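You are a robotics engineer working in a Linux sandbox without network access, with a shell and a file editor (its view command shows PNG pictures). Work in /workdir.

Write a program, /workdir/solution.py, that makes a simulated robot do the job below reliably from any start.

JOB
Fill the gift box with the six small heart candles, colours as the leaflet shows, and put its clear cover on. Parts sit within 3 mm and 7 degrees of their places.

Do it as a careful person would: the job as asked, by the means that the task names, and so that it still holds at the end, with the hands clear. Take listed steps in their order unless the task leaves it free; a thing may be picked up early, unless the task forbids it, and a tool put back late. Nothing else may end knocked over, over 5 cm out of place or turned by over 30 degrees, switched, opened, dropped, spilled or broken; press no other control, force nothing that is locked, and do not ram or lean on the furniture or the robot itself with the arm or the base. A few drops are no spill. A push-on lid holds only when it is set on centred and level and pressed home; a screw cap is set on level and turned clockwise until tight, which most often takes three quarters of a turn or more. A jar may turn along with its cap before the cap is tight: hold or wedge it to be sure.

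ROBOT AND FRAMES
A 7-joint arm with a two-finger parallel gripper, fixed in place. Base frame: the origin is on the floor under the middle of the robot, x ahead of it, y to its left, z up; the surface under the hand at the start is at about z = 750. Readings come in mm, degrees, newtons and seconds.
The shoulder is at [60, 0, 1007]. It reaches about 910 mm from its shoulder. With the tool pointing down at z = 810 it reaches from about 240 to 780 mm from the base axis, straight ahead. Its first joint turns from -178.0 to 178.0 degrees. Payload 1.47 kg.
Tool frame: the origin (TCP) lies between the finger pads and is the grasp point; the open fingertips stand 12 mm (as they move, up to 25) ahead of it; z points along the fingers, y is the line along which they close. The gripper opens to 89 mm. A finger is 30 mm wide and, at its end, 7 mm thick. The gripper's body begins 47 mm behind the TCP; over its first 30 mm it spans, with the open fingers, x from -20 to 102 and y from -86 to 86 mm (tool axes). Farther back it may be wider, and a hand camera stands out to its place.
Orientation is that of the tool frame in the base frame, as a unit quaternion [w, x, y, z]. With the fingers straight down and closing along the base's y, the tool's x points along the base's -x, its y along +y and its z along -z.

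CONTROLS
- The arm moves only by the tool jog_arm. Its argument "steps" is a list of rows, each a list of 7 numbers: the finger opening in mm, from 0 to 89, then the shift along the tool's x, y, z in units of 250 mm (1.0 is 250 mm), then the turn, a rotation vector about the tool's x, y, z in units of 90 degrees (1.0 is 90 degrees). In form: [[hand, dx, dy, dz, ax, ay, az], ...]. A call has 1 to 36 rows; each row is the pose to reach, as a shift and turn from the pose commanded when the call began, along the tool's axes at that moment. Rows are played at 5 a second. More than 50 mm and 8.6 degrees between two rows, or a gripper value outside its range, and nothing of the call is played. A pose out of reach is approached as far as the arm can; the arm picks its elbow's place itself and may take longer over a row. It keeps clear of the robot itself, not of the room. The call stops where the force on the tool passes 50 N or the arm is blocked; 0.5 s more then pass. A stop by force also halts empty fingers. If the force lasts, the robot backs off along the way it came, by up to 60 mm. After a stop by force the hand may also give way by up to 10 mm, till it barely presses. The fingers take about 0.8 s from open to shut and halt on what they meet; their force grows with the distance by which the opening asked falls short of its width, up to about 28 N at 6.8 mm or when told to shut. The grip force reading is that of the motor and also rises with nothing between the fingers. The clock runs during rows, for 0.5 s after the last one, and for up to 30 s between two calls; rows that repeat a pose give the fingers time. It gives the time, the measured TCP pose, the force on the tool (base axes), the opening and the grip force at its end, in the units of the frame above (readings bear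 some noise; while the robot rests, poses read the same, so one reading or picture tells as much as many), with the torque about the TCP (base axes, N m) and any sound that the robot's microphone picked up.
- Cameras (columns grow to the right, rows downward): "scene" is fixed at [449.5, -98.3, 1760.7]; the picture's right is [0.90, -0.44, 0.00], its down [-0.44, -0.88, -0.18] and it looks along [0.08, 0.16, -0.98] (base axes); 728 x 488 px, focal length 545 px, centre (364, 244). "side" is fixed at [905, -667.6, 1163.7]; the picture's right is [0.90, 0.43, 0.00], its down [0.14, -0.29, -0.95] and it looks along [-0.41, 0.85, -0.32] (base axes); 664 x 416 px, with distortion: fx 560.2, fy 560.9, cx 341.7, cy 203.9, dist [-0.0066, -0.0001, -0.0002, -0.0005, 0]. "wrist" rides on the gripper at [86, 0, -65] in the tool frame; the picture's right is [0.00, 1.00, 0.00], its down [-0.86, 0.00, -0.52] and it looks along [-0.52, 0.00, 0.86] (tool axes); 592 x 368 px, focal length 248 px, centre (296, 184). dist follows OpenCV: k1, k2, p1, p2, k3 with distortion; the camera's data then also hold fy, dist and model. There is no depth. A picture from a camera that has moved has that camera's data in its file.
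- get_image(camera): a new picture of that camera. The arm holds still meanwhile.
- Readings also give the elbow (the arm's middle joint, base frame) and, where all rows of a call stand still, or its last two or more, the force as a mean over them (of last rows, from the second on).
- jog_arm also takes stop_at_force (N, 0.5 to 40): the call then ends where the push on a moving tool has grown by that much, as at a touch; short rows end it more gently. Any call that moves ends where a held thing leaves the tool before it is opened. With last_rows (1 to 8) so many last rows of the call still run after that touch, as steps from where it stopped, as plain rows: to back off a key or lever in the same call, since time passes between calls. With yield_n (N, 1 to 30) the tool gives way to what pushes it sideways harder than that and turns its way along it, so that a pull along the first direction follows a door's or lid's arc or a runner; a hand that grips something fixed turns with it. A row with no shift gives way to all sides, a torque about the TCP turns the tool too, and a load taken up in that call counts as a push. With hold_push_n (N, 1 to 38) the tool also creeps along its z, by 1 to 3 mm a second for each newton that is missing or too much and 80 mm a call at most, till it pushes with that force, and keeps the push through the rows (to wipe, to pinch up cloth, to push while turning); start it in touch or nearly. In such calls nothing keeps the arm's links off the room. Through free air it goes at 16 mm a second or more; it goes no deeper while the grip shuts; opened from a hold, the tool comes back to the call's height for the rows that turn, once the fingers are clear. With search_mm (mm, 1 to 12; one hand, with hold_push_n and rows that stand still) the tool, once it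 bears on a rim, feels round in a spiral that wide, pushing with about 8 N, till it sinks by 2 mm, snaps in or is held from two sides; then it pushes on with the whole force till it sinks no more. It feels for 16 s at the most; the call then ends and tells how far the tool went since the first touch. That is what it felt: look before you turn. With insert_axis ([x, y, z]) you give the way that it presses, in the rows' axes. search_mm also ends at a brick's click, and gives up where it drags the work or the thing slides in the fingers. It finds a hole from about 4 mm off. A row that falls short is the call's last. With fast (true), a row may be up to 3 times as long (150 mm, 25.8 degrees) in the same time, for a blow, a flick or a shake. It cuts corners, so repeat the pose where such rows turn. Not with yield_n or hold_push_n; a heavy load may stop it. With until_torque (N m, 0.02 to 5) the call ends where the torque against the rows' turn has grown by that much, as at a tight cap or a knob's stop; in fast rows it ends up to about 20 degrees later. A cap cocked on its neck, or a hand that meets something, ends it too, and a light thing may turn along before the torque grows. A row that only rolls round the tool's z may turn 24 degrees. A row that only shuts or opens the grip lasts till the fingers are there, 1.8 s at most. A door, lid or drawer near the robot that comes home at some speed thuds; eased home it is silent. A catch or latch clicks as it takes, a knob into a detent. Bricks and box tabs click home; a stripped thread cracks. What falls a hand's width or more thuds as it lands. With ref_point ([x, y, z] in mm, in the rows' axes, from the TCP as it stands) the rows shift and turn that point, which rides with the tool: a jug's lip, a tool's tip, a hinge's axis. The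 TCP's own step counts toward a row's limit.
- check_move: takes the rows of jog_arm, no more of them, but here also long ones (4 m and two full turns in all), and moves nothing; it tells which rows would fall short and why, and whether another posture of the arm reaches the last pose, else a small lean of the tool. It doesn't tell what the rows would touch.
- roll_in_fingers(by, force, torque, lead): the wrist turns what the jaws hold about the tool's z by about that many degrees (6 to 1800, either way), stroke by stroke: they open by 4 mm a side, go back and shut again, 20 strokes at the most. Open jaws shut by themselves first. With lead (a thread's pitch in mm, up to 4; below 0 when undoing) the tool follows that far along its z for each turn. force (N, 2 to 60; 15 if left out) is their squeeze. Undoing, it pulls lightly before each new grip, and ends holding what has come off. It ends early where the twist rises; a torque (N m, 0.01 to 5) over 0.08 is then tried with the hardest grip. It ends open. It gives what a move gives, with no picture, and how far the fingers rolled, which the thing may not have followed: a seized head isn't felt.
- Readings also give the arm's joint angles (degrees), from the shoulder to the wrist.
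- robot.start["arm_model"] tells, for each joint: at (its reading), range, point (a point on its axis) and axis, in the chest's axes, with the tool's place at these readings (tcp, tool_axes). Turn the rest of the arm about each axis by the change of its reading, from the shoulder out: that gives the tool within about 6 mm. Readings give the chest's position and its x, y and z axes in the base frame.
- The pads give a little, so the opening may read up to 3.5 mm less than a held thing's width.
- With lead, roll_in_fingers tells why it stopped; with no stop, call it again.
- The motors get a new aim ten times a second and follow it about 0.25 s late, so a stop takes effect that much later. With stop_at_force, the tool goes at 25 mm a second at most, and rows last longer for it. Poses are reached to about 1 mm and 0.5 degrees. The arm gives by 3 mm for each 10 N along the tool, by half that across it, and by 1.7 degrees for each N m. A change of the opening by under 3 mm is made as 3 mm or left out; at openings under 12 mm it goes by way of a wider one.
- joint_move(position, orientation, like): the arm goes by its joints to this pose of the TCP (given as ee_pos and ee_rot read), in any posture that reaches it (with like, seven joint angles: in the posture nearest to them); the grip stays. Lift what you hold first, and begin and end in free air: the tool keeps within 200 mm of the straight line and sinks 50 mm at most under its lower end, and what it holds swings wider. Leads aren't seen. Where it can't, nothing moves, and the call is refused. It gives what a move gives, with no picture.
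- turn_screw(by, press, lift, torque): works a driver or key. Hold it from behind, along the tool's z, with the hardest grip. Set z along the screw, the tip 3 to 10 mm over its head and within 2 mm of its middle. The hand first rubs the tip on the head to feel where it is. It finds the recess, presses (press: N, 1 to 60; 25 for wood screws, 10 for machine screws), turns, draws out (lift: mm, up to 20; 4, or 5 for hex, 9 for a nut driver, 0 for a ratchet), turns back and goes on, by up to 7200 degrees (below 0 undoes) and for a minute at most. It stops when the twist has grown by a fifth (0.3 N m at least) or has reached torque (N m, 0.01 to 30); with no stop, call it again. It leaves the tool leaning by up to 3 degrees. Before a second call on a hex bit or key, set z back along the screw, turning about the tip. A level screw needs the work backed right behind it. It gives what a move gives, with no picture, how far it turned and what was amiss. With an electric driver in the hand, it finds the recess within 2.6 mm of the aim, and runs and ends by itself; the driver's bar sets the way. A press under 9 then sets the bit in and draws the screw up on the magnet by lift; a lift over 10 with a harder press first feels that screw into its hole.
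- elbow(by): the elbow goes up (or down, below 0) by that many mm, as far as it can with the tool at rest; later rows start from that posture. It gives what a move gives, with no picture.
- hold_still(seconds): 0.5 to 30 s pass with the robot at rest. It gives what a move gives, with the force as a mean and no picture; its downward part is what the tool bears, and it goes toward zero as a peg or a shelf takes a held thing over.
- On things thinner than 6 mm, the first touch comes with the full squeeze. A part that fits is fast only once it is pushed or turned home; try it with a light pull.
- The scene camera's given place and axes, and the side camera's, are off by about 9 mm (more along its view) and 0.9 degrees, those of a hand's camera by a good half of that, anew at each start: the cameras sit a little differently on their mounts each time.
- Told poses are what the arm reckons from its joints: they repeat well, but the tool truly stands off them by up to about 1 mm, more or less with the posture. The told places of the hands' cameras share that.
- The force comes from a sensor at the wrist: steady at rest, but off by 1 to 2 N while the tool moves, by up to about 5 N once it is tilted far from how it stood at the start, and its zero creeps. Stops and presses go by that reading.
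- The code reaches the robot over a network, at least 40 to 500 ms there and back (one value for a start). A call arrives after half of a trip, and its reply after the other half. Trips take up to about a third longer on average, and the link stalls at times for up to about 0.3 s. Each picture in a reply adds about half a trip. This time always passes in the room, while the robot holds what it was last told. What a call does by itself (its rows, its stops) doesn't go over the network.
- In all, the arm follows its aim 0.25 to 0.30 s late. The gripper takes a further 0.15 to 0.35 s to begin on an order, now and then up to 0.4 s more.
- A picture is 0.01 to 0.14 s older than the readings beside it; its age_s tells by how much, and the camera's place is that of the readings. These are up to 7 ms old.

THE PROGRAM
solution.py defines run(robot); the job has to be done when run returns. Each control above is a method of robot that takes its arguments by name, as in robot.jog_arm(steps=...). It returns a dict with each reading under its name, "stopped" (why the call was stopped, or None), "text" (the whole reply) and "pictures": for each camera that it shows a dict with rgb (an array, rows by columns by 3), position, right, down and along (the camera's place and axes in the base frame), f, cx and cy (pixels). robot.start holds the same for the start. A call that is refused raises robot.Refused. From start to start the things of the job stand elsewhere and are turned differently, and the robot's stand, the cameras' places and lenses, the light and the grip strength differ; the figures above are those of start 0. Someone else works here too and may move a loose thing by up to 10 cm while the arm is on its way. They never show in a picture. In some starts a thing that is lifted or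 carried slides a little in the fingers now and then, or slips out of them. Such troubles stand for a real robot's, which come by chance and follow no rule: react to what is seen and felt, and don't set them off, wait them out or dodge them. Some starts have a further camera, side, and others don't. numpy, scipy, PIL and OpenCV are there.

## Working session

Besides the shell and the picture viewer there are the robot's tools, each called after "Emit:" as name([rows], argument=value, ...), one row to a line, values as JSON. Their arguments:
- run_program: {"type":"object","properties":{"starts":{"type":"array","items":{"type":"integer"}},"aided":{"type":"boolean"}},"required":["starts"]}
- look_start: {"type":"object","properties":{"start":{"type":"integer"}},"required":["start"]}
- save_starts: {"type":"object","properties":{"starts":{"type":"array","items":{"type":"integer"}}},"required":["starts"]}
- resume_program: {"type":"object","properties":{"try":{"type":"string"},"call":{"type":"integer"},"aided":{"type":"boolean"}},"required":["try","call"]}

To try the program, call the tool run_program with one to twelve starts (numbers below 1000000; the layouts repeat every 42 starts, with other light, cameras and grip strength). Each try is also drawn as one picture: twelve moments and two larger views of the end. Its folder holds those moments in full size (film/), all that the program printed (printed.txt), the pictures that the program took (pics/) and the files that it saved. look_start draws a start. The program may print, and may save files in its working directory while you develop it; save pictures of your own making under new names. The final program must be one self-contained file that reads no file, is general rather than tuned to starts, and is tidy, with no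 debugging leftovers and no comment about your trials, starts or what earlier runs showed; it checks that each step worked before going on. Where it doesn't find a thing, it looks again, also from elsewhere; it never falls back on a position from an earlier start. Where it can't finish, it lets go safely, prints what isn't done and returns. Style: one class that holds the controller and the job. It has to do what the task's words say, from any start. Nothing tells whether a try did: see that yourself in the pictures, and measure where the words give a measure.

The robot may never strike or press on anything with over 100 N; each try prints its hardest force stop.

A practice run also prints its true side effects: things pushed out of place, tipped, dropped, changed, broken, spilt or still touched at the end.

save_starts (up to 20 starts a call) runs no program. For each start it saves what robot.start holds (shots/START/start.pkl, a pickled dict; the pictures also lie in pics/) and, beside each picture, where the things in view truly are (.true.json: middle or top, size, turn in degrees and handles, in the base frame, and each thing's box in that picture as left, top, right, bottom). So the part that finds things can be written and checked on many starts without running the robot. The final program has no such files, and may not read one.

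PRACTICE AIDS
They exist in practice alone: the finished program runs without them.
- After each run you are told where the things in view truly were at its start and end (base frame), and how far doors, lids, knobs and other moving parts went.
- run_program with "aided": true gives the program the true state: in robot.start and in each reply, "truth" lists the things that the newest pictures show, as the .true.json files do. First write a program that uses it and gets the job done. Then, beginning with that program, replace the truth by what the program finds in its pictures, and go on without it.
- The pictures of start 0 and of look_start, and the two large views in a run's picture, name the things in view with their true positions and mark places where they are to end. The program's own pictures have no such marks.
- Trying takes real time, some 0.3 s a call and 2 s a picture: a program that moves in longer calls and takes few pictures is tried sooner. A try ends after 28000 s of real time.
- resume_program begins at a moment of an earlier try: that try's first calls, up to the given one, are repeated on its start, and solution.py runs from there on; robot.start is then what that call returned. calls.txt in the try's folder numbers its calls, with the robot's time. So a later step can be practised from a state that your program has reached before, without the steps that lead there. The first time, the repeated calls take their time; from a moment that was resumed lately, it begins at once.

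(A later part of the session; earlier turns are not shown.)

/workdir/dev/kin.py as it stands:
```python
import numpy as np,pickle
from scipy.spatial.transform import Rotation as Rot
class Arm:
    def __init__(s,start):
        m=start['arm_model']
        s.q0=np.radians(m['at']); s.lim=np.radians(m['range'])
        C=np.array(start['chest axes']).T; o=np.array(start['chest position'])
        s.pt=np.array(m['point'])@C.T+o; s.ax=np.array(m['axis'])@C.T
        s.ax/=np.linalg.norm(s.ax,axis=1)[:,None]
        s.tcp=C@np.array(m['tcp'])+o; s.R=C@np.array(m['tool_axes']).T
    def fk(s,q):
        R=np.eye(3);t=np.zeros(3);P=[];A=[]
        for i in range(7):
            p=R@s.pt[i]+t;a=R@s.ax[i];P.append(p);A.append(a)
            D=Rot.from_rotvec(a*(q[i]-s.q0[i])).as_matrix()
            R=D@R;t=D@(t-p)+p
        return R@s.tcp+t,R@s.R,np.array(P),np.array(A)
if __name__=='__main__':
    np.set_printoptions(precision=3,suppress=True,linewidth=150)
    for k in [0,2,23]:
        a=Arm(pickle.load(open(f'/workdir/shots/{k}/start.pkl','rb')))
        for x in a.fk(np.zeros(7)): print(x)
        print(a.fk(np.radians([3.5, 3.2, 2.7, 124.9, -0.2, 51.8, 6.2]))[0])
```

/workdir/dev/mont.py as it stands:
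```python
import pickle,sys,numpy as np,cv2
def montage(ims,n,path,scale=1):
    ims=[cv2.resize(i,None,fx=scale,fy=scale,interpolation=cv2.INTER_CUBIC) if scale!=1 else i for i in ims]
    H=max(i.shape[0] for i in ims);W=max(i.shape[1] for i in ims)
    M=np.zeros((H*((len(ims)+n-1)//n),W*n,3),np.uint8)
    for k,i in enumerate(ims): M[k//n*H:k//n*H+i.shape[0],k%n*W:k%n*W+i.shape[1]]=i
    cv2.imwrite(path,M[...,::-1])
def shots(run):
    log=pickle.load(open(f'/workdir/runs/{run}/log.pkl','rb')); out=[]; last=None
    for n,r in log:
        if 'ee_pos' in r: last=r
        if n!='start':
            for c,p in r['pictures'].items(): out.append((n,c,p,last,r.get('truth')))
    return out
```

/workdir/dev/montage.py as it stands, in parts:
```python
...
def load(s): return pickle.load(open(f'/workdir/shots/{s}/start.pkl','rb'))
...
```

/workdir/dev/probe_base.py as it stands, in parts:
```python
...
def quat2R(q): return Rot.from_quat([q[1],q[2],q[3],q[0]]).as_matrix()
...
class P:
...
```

View /workdir/dev/v/a.png

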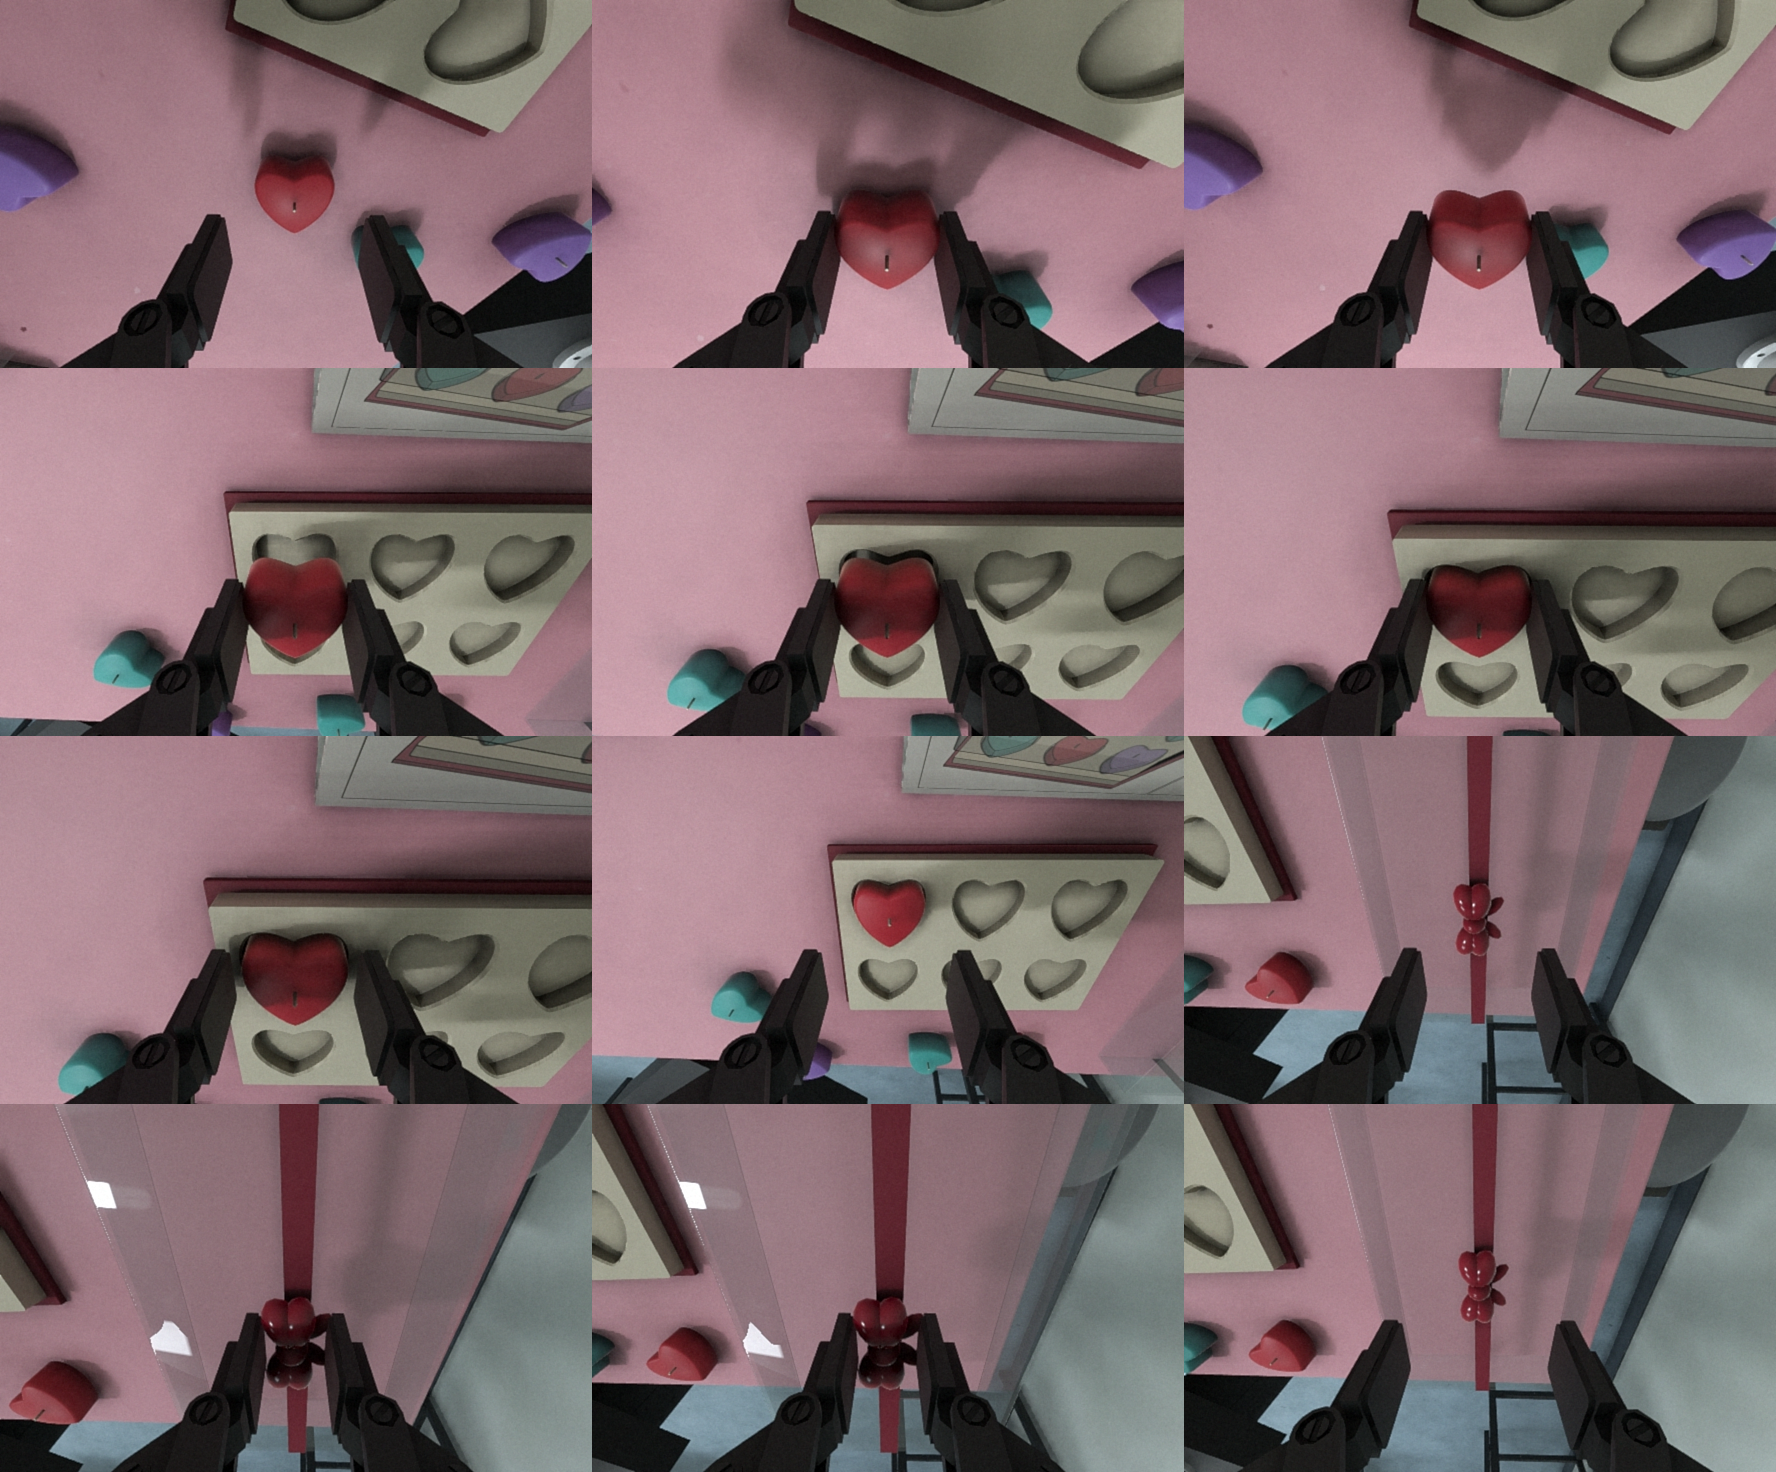

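View /workdir/dev/v/b.png

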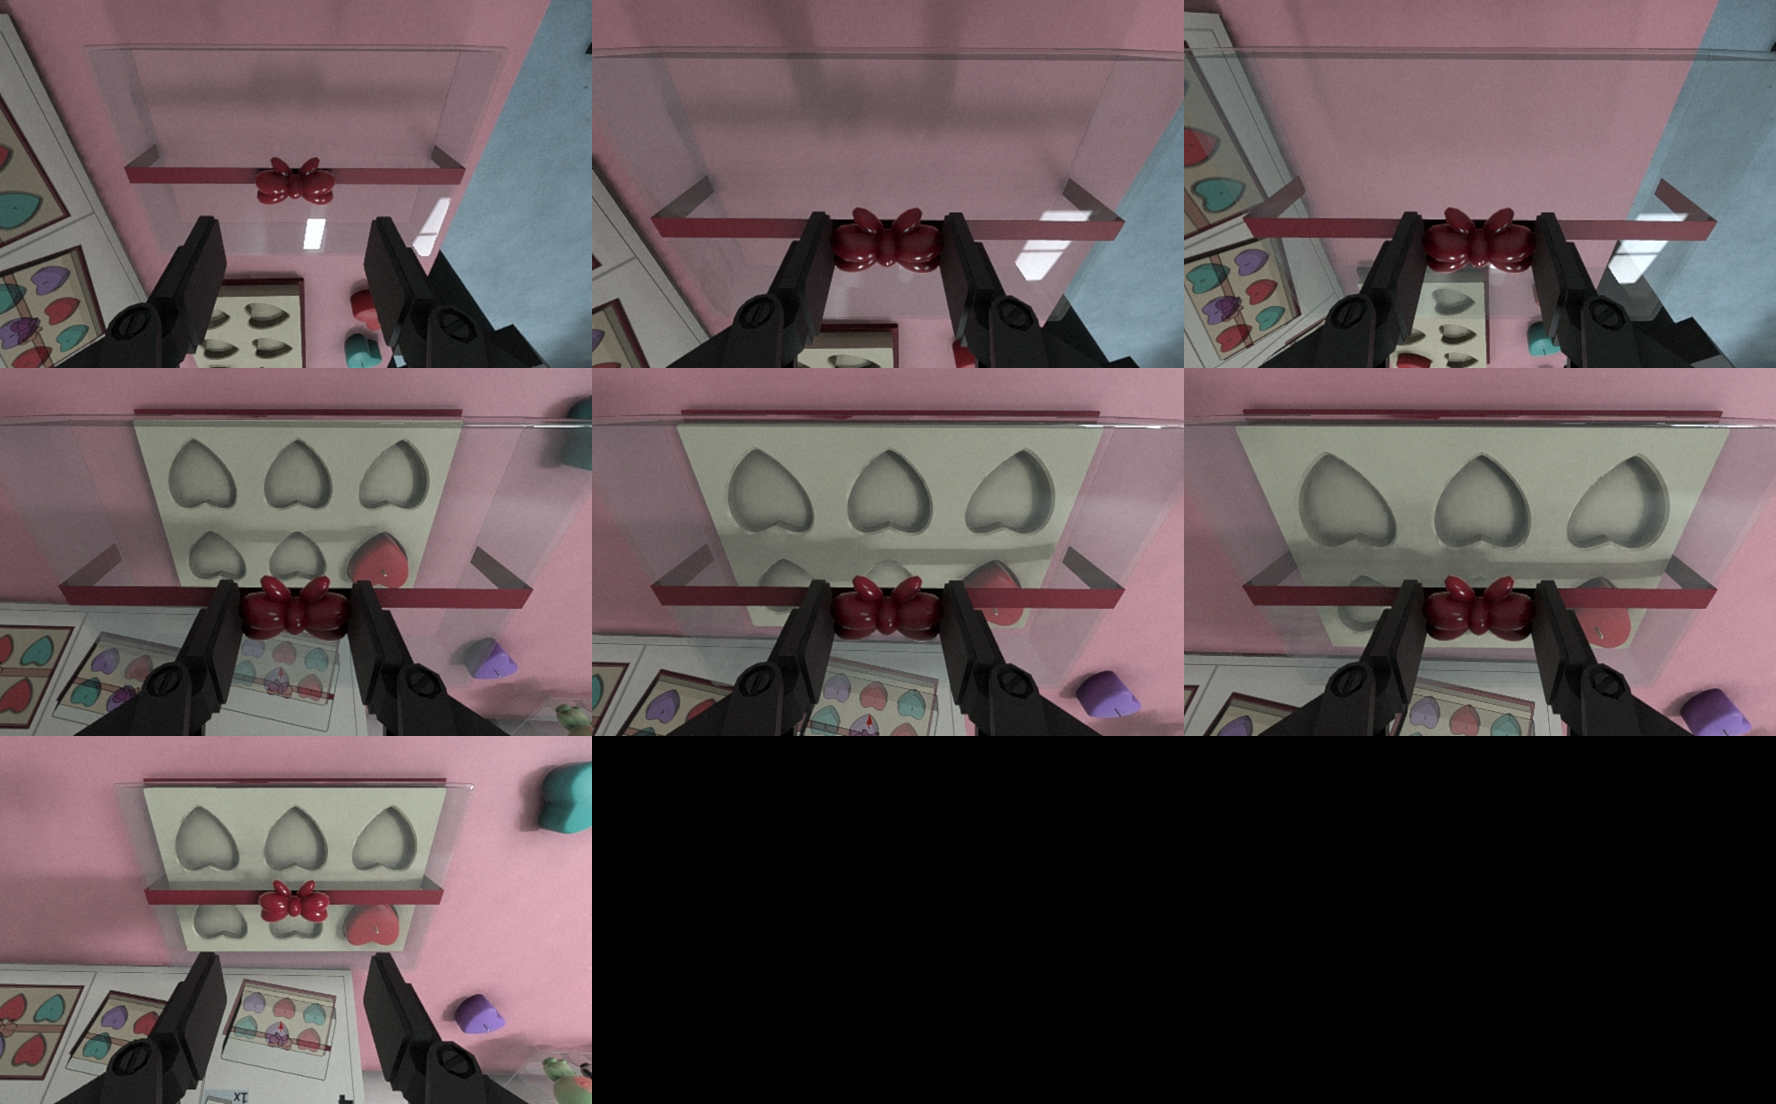

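View /workdir/dev/v/c.png

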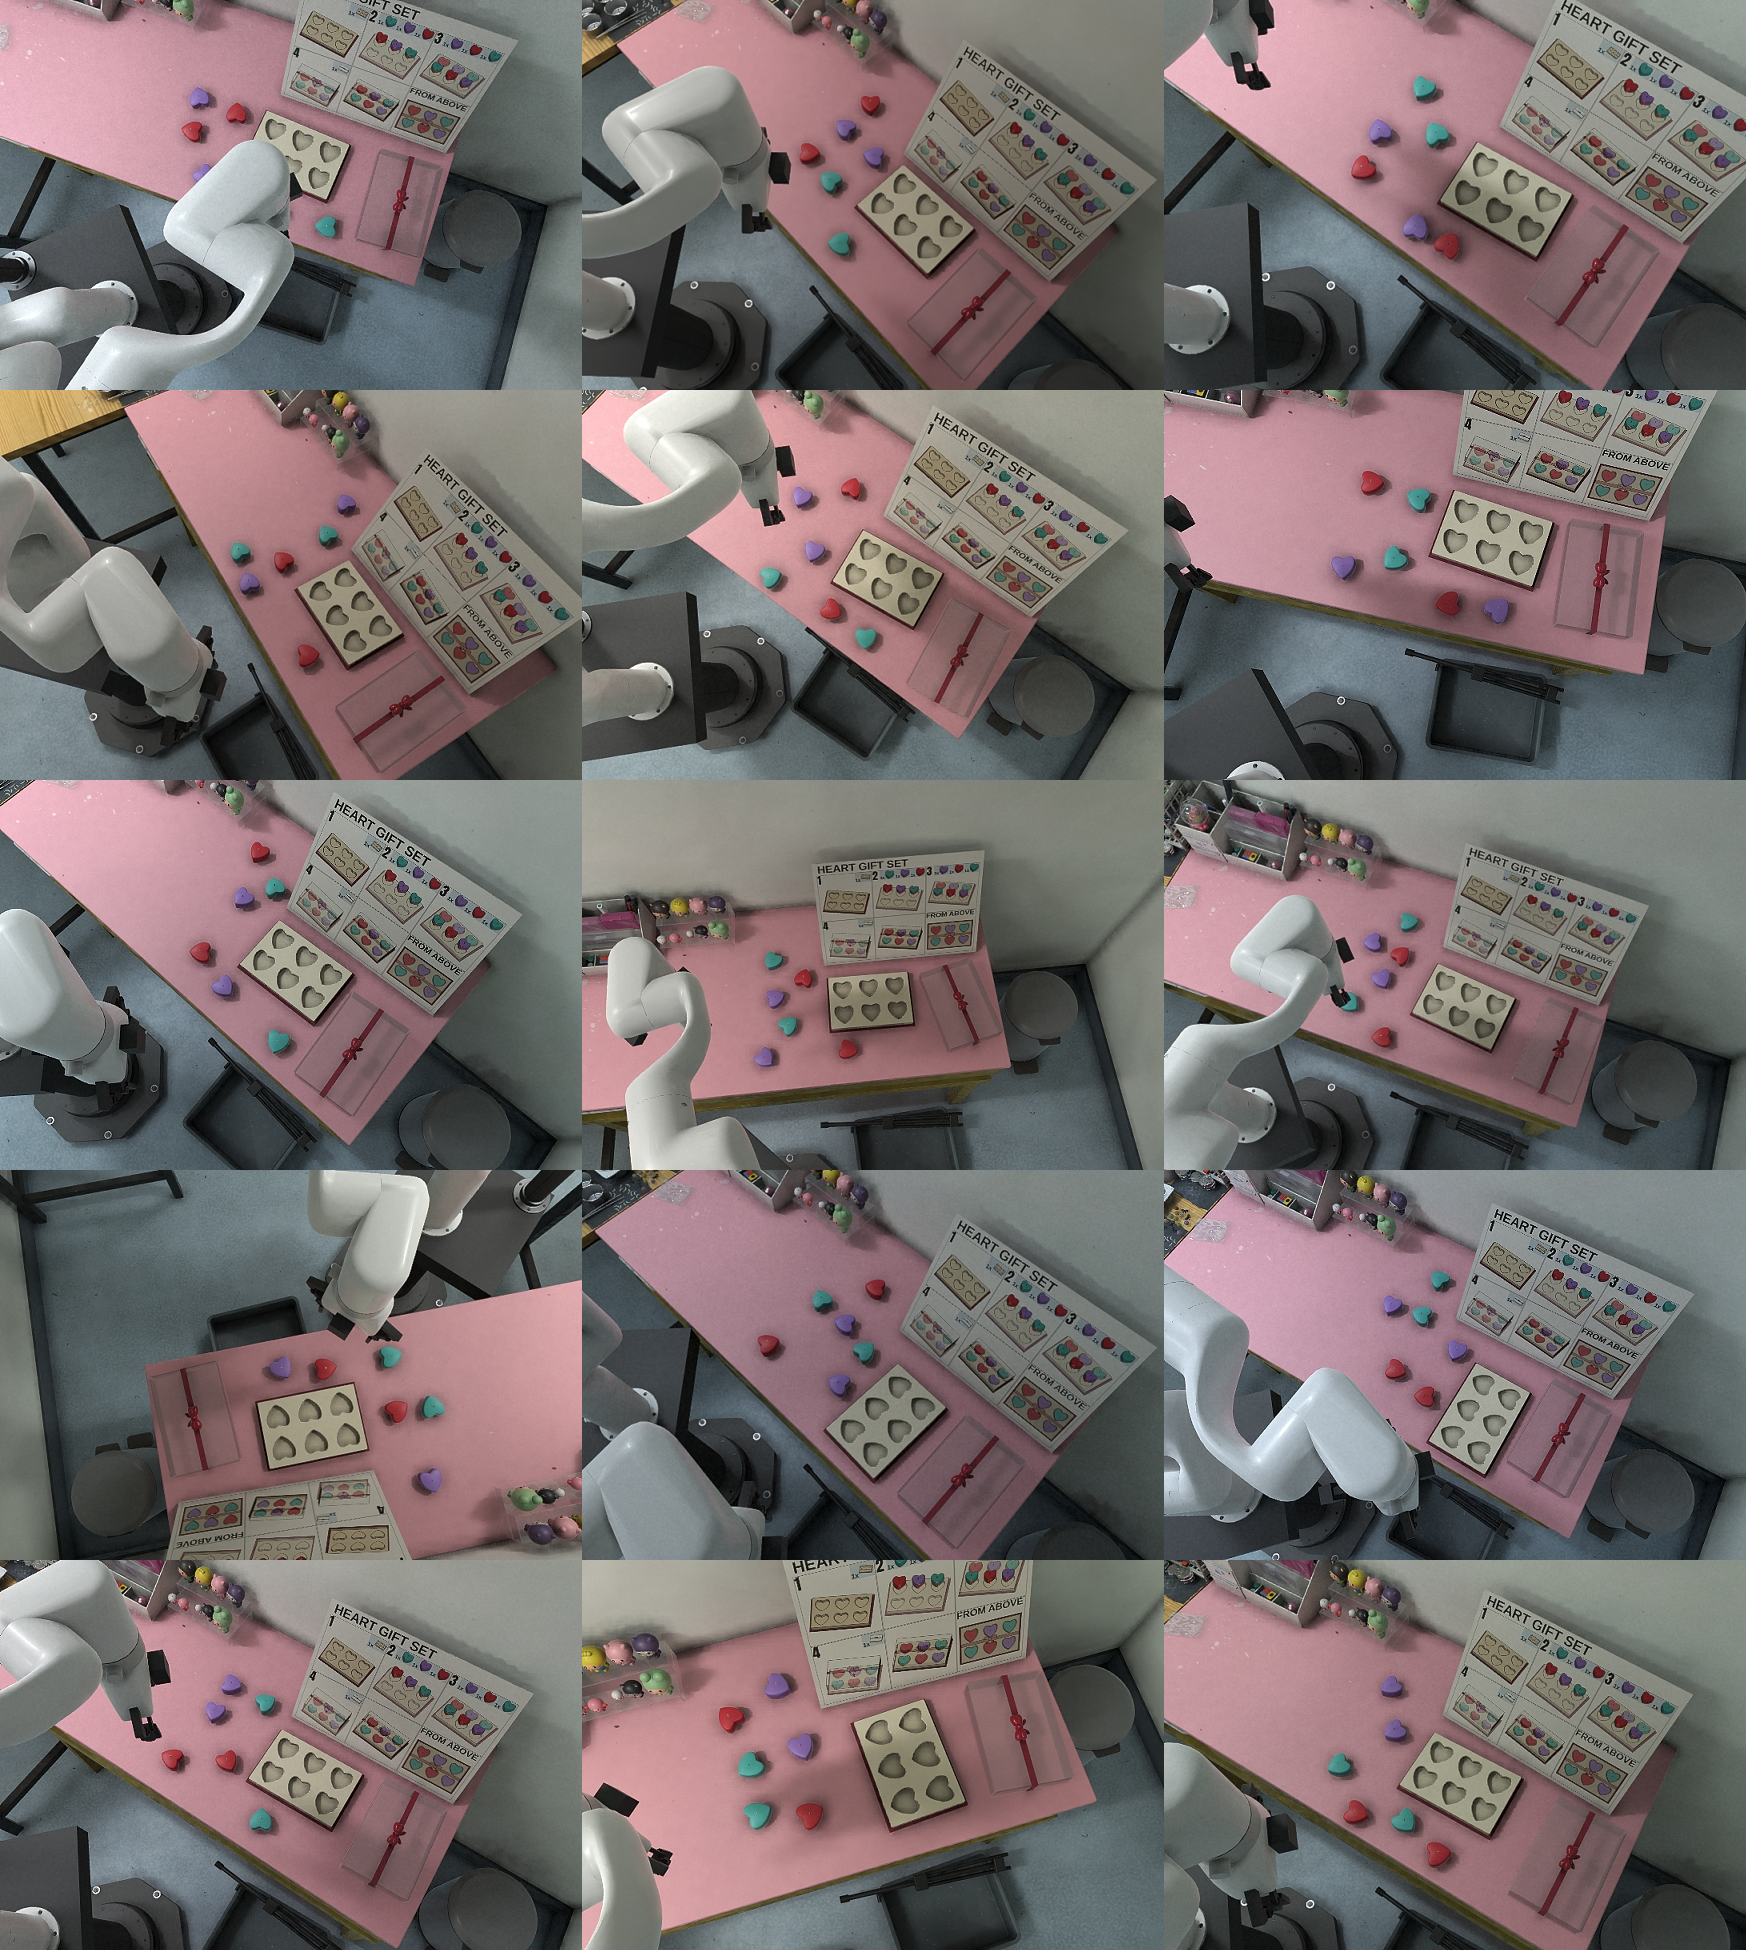

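View /workdir/dev/v/s1.png

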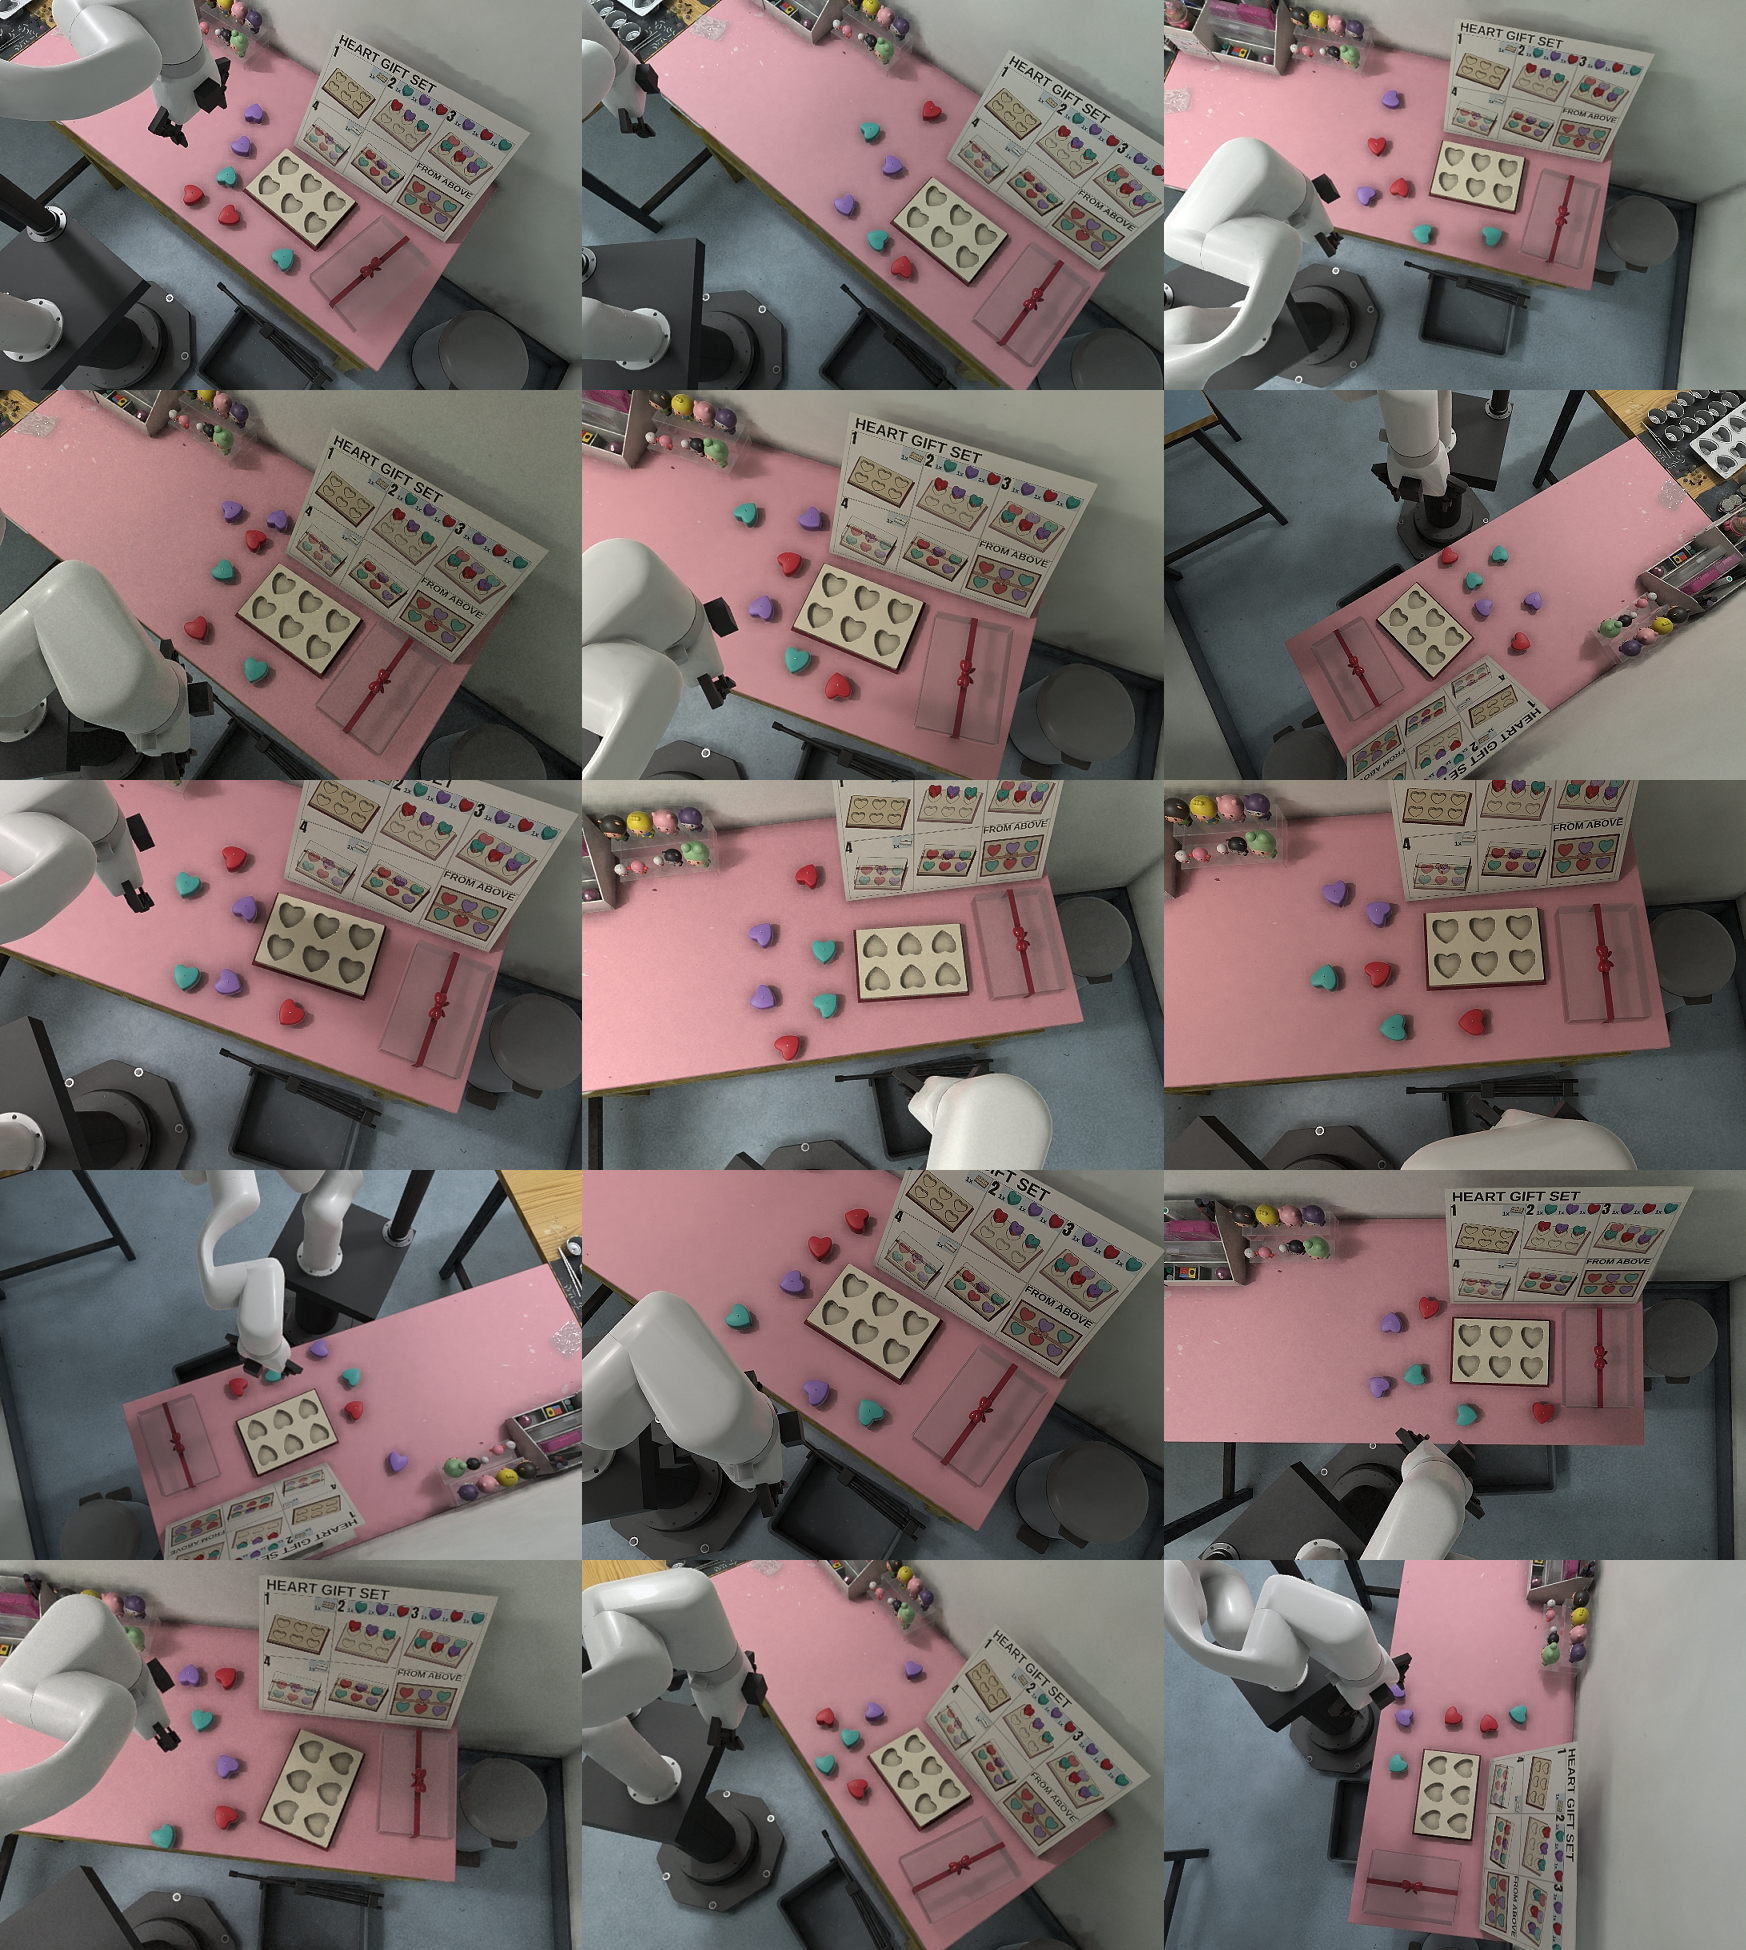

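```bash
cd /workdir/dev; cat > chk.py <<'E'
import pickle,json,numpy as np,cv2
from kin import Arm
from probe_base import quat2R
np.set_printoptions(precision=1,suppress=True,linewidth=200)
for k in range(30):
    s=pickle.load(open(f'../shots/{k}/start.pkl','rb'))
    a=Arm(s); P=a.fk(np.zeros(7))[2]
    R=quat2R(s['ee_rot'])
    th=json.load(open(f'../shots/{k}/pics/000_scene.true.json'))['things']
    lf=[t for t in th if 'leaf' in t['name']]
    b=[t for t in th if t['name']=='heart gift box'][0]
    print(k,np.array(s['ee_pos']),round(np.degrees(np.arctan2(R[1,0],R[0,0]))),np.round(R[2,2],2),np.array(s['joint angles']),s['chest position'],P[1],b['centre'],b['yaw'],[(t['centre'],t['yaw'],t['size']) for t in lf])
print(s['arm_model'])
print({k:v for k,v in s['pictures']['wrist'].items() if k!='rgb'})
E
python chk.py; cat col.py | head -40
```

```text
0 [ 466.5   10.1 1029. ] 180 -1.0 [  84.3  -42.5  -61.9  118.7  -36.8   85.7 -146.6] [0.1, 0.1, 1007.0] [  60.1    0.1 1007. ] [588.0, 143.0, 759.0] -48.0 []
1 [ 443.4  131.7 1035. ] 180 -1.0 [  93.3  -34.   -58.7  119.   -28.9   81.5 -135.7] [0.2, -0.1, 1006.8] [  60.2   -0.1 1006.8] [698.0, 209.0, 759.0] -45.0 []
2 [ 298.8  344.2 1037.6] -180 -1.0 [  54.6  -11.5    0.5  117.6    0.1   74.  -124.9] [-0.1, -0.1, 1007.1] [  59.9   -0.1 1007.1] [673.0, 134.0, 759.0] -40.0 []
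3 [ 438.8 -125.6 1011.5] 180 -1.0 [-43.7 -16.4  22.6 125.1   6.7  70.2 155.9] [0.0, 0.0, 1006.9] [  60.     0.  1006.9] [641.0, 175.0, 759.0] -45.0 []
4 [ 444.9  295.1 1033.2] 180 -1.0 [  35.     1.1    2.5  104.7   -0.1   74.1 -142.5] [-0.0, 0.1, 1007.0] [  60.     0.1 1007. ] [639.0, 170.0, 759.0] -39.0 []
5 [ 247.7  341.1 1039.8] 180 -1.0 [  59.5  -17.4    1.5  122.7    0.4   74.7 -119.2] [-0.1, 0.1, 1007.3] [  59.9    0.1 1007.3] [708.0, 179.0, 759.0] -52.0 []
6 [ 447.  -121.5 1046.7] -180 -1.0 [-101.3  -43.1   60.7  116.1   36.6   88.8  130.1] [-0.1, -0.1, 1006.9] [  59.9   -0.1 1006.9] [723.0, 102.0, 759.0] -42.0 []
7 [ 267.1  341.5 1067.8] -180 -1.0 [  58.5  -15.5    0.2  116.4    0.    79.1 -121.3] [0.0, 0.2, 1007.2] [  60.     0.2 1007.2] [608.0, 143.0, 759.0] -46.0 []
8 [ 378.1  103.8 1037.5] -180 -1.0 [  66.9  -37.4  -36.9  130.9  -21.7   81.3 -140.5] [-0.1, -0.2, 1006.9] [  59.9   -0.2 1006.9] [626.0, 21.0, 759.0] -51.0 []
9 [463.9 -23.  996.5] 180 -1.0 [  78.6  -42.7  -64.2  123.5  -38.2   80.8 -150.9] [0.0, -0.2, 1007.0] [  60.    -0.2 1007. ] [641.0, 33.0, 759.0] -45.0 [([860.0, 106.0, 883.0], -47.0, [420.0, 193.0, 265.0])]
10 [ 431.7 -306.3 1042.6] -180 -1.0 [-38.2   0.4  -1.3 104.    0.   75.6 140.4] [-0.1, 0.1, 1007.1] [  59.9    0.1 1007.1] [616.0, -31.0, 759.0] -138.0 []
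11 [ 452.   -96.7 1003.9] -180 -1.0 [-99.3 -47.4  63.9 122.1  41.7  85.4 130.5] [-0.2, -0.1, 1006.9] [  59.8   -0.1 1006.9] [626.0, 16.0, 759.0] -136.0 []
12 [ 413.3  267.  1083.5] 180 -1.0 [  37.1   -6.9    0.   105.4    0.    81.5 -143. ] [-0.0, 0.1, 1007.0] [  60.     0.1 1007. ] [675.0, 212.0, 759.0] -44.0 []
13 [ 284.   381.4 1013.5] 180 -1.0 [  58.6   -6.7    0.9  116.6    0.1   70.1 -120.5] [-0.0, 0.0, 1006.9] [  60.     0.  1006.9] [630.0, 132.0, 759.0] -132.0 []
14 [ 355.2  -27.2 1090.8] 180 -1.0 [  73.7  -61.3  -40.9  124.2  -36.7  106.1 -140.5] [-0.2, 0.1, 1007.1] [  59.8    0.1 1007.1] [657.0, 158.0, 759.0] -44.0 []
15 [ 177.   469.8 1072.9] 180 -1.0 [  74.6    1.     1.4   98.4    0.    80.6 -104. ] [-0.1, -0.1, 1006.9] [  59.9   -0.1 1006.9] [316.0, 577.0, 759.0] -3.0 []
16 [ 153.5  395.3 1001.6] 180 -1.0 [  76.2  -13.2    0.4  125.1    0.3   68.3 -103.4] [-0.1, 0.1, 1007.1] [  59.9    0.1 1007.1] [743.0, 185.0, 759.0] -46.0 []
17 [ 389.5   38.5 1069.5] 180 -1.0 [  75.3  -48.3  -44.5  124.7  -31.6   93.4 -140. ] [0.0, 0.0, 1007.1] [  60.     0.  1007.1] [724.0, 32.0, 759.0] -44.0 []
18 [ 450.8 -105.9 1051.1] -180 -1.0 [-99.6 -43.6  60.4 115.5  36.9  89.8 132.1] [-0.1, 0.3, 1006.9] [  59.9    0.3 1006.9] [641.0, 104.0, 759.0] -45.0 []
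19 [ 454.5   88.  1056.9] 180 -1.0 [  93.1  -39.2  -59.2  115.1  -33.    88.1 -137.7] [0.0, 0.3, 1006.8] [  60.     0.3 1006.8] [687.0, 140.0, 759.0] -48.0 []
20 [ 456.5   76.9 1086.9] -180 -1.0 [  91.2  -37.3  -57.5  110.4  -30.8   91.6 -141. ] [0.1, 0.0, 1007.0] [  60.1    0.  1007. ] [657.0, 110.0, 759.0] 58.0 []
21 [466.3 259.5 993.7] 180 -1.0 [  23.5    1.5    9.2  110.8   -0.3   67.8 -147.2] [0.1, 0.1, 1007.0] [  60.1    0.1 1007. ] [719.0, 105.0, 759.0] -43.0 []
22 [ 434.7  -11.5 1065.6] 180 -1.0 [  77.   -45.9  -53.4  118.4  -35.3   92.7 -148. ] [-0.1, -0.1, 1007.1] [  59.9   -0.1 1007.1] [659.0, 174.0, 759.0] 131.0 []
23 [ 484.4 -214.8 1078.6] -180 -1.0 [-25.9  -0.7  -1.   99.5   0.   81.1 153.1] [-0.1, -0.1, 1006.9] [  59.9   -0.1 1006.9] [729.0, 28.0, 759.0] -46.0 []
24 [ 463.9   40.8 1004.2] 180 -1.0 [  86.9  -41.3  -63.5  122.5  -36.7   81.1 -142.9] [0.0, 0.0, 1006.9] [  60.     0.  1006.9] [545.0, 134.0, 759.0] -41.0 [([790.0, 183.0, 883.0], -43.0, [420.0, 193.0, 265.0])]
25 [ 448.3 -115.6 1038.1] -180 -1.0 [-100.4  -43.6   61.2  117.4   37.2   87.8  130.7] [0.1, 0.1, 1007.0] [  60.1    0.1 1007. ] [632.0, 135.0, 759.0] -45.0 []
26 [ 470.8   -0.6 1049.8] -180 -1.0 [  83.7  -41.3  -61.3  115.   -35.5   88.1 -149.1] [-0.1, -0.1, 1007.2] [  59.9   -0.1 1007.2] [692.0, 61.0, 759.0] -47.0 []
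27 [ 458.7  239.3 1030.8] -180 -1.0 [  30.8   -2.7    0.2  109.4    0.    73.2 -149.1] [0.0, 0.0, 1007.1] [  60.     0.  1007.1] [635.0, 43.0, 759.0] -151.0 []
28 [ 367.2   29.8 1095. ] 180 -1.0 [  71.6  -49.8  -39.2  123.4  -29.3   98.  -140.7] [-0.0, 0.2, 1007.0] [  60.     0.2 1007. ] [677.0, 139.0, 759.0] -45.0 []
29 [ 400.9  135.5 1052.6] 180 -1.0 [  72.6  -30.6  -39.8  123.7  -19.2   81.  -140. ] [0.1, -0.1, 1007.0] [  60.1   -0.1 1007. ] [606.0, 140.0, 759.0] -45.0 []
{'at': [72.62, -30.56, -39.85, 123.74, -19.22, 81.02, -140.01], 'range': [[-175.0, 175.0], [-116.0, 118.0], [-175.0, 175.0], [-3.0, 181.0], [-175.0, 175.0], [-95.0, 178.0], [-175.0, 175.0]], 'point': [[60.0, 0.0, 0.0], [60.0, 0.0, 0.0], [15.5, -142.2, 252.3], [58.0, -119.1, 272.8], [342.3, 86.1, 292.4], [342.3, 86.1, 292.4], [400.7, 135.1, 195.6]], 'axis': [[0.0, 0.0, 1.0], [-0.9544, 0.2987, 0.0], [-0.1518, -0.4852, 0.8611], [-0.5679, 0.7559, 0.3257], [0.757, 0.6351, -0.1538], [-0.6426, 0.7662, 0.0005], [0.0014, 0.0019, -1.0]], 'slides': [False, False, False, False, False, False, False], 'tcp': [400.9, 135.4, 45.8], 'tool_axes': [[-1.0, 0.0, -0.0014], [0.0, 1.0, 0.0019], [0.0014, 0.0019, -1.0]]}
{'position': array([ 315.5,  135.6, 1117.3]), 'right': array([-0.,  1.,  0.]), 'down': array([ 0.9, -0. ,  0.5]), 'along': array([ 0.5,  0. , -0.9]), 'f': 247.7, 'cx': 296.0, 'cy': 184.0, 'age_s': 0.038}
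import sys,json; sys.path.insert(0,'/workdir/dev')
from mont import *; from geo import *
np.set_printoptions(precision=2,suppress=True,linewidth=150)
for cam in['scene','wrist']:
  D={}
  for s in range(30):
    d=pickle.load(open(f'/workdir/shots/{s}/start.pkl','rb')); p=d['pictures'][cam]
    th=json.load(open(f'/workdir/shots/{s}/pics/000_{cam}.true.json'))['things']
    im=cv2.GaussianBlur(p['rgb'].astype(np.float32),(0,0),1)
    for t in th:
        if 'box' not in t or 'centre' not in t: continue
        l,tp,r,b=t['box']; u,v=(l+r)//2,(tp+b)//2
        if l<=0 or tp<=0 or r>=im.shape[1]-1 or b>=im.shape[0]-1: continue
        if 'candle' in t['name']:
            k=t['name'].split()[1]; c=np.median(im[v-3:v+4,u-3:u+4].reshape(-1,3),0)
            D.setdefault(k,[]).append(c)
            ring=np.array([im[min(max(y,0),im.shape[0]-1),min(max(x,0),im.shape[1]-1)] for x in(l-2,r+2) for y in(tp-2,b+2)])
            D.setdefault('table',[]).append(np.median(ring,0))
        elif t['name']=='heart gift box':
            c=np.median(im[v-8:v+8,u-8:u+8].reshape(-1,3),0); D.setdefault('cream',[]).append(c)
        elif 'cover' in t['name']:
            w=im[v-12:v+12,u-12:u+12].reshape(-1,3); c=np.median(w[np.argsort(w[:,1]/w[:,0])[:30]],0); D.setdefault('bow',[]).append(c)
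  for k,v in D.items():
    v=np.array(v)+8; a=np.log(v[:,0]/v[:,1]); b=np.log(v[:,2]/v[:,1]); q=[0,5,20,50,80,95,100]
    print(cam,k,len(v),'a',np.percentile(a,q),'b',np.percentile(b,q),'max',np.percentile(v.max(1)-8,[0,5,50,95]))
```

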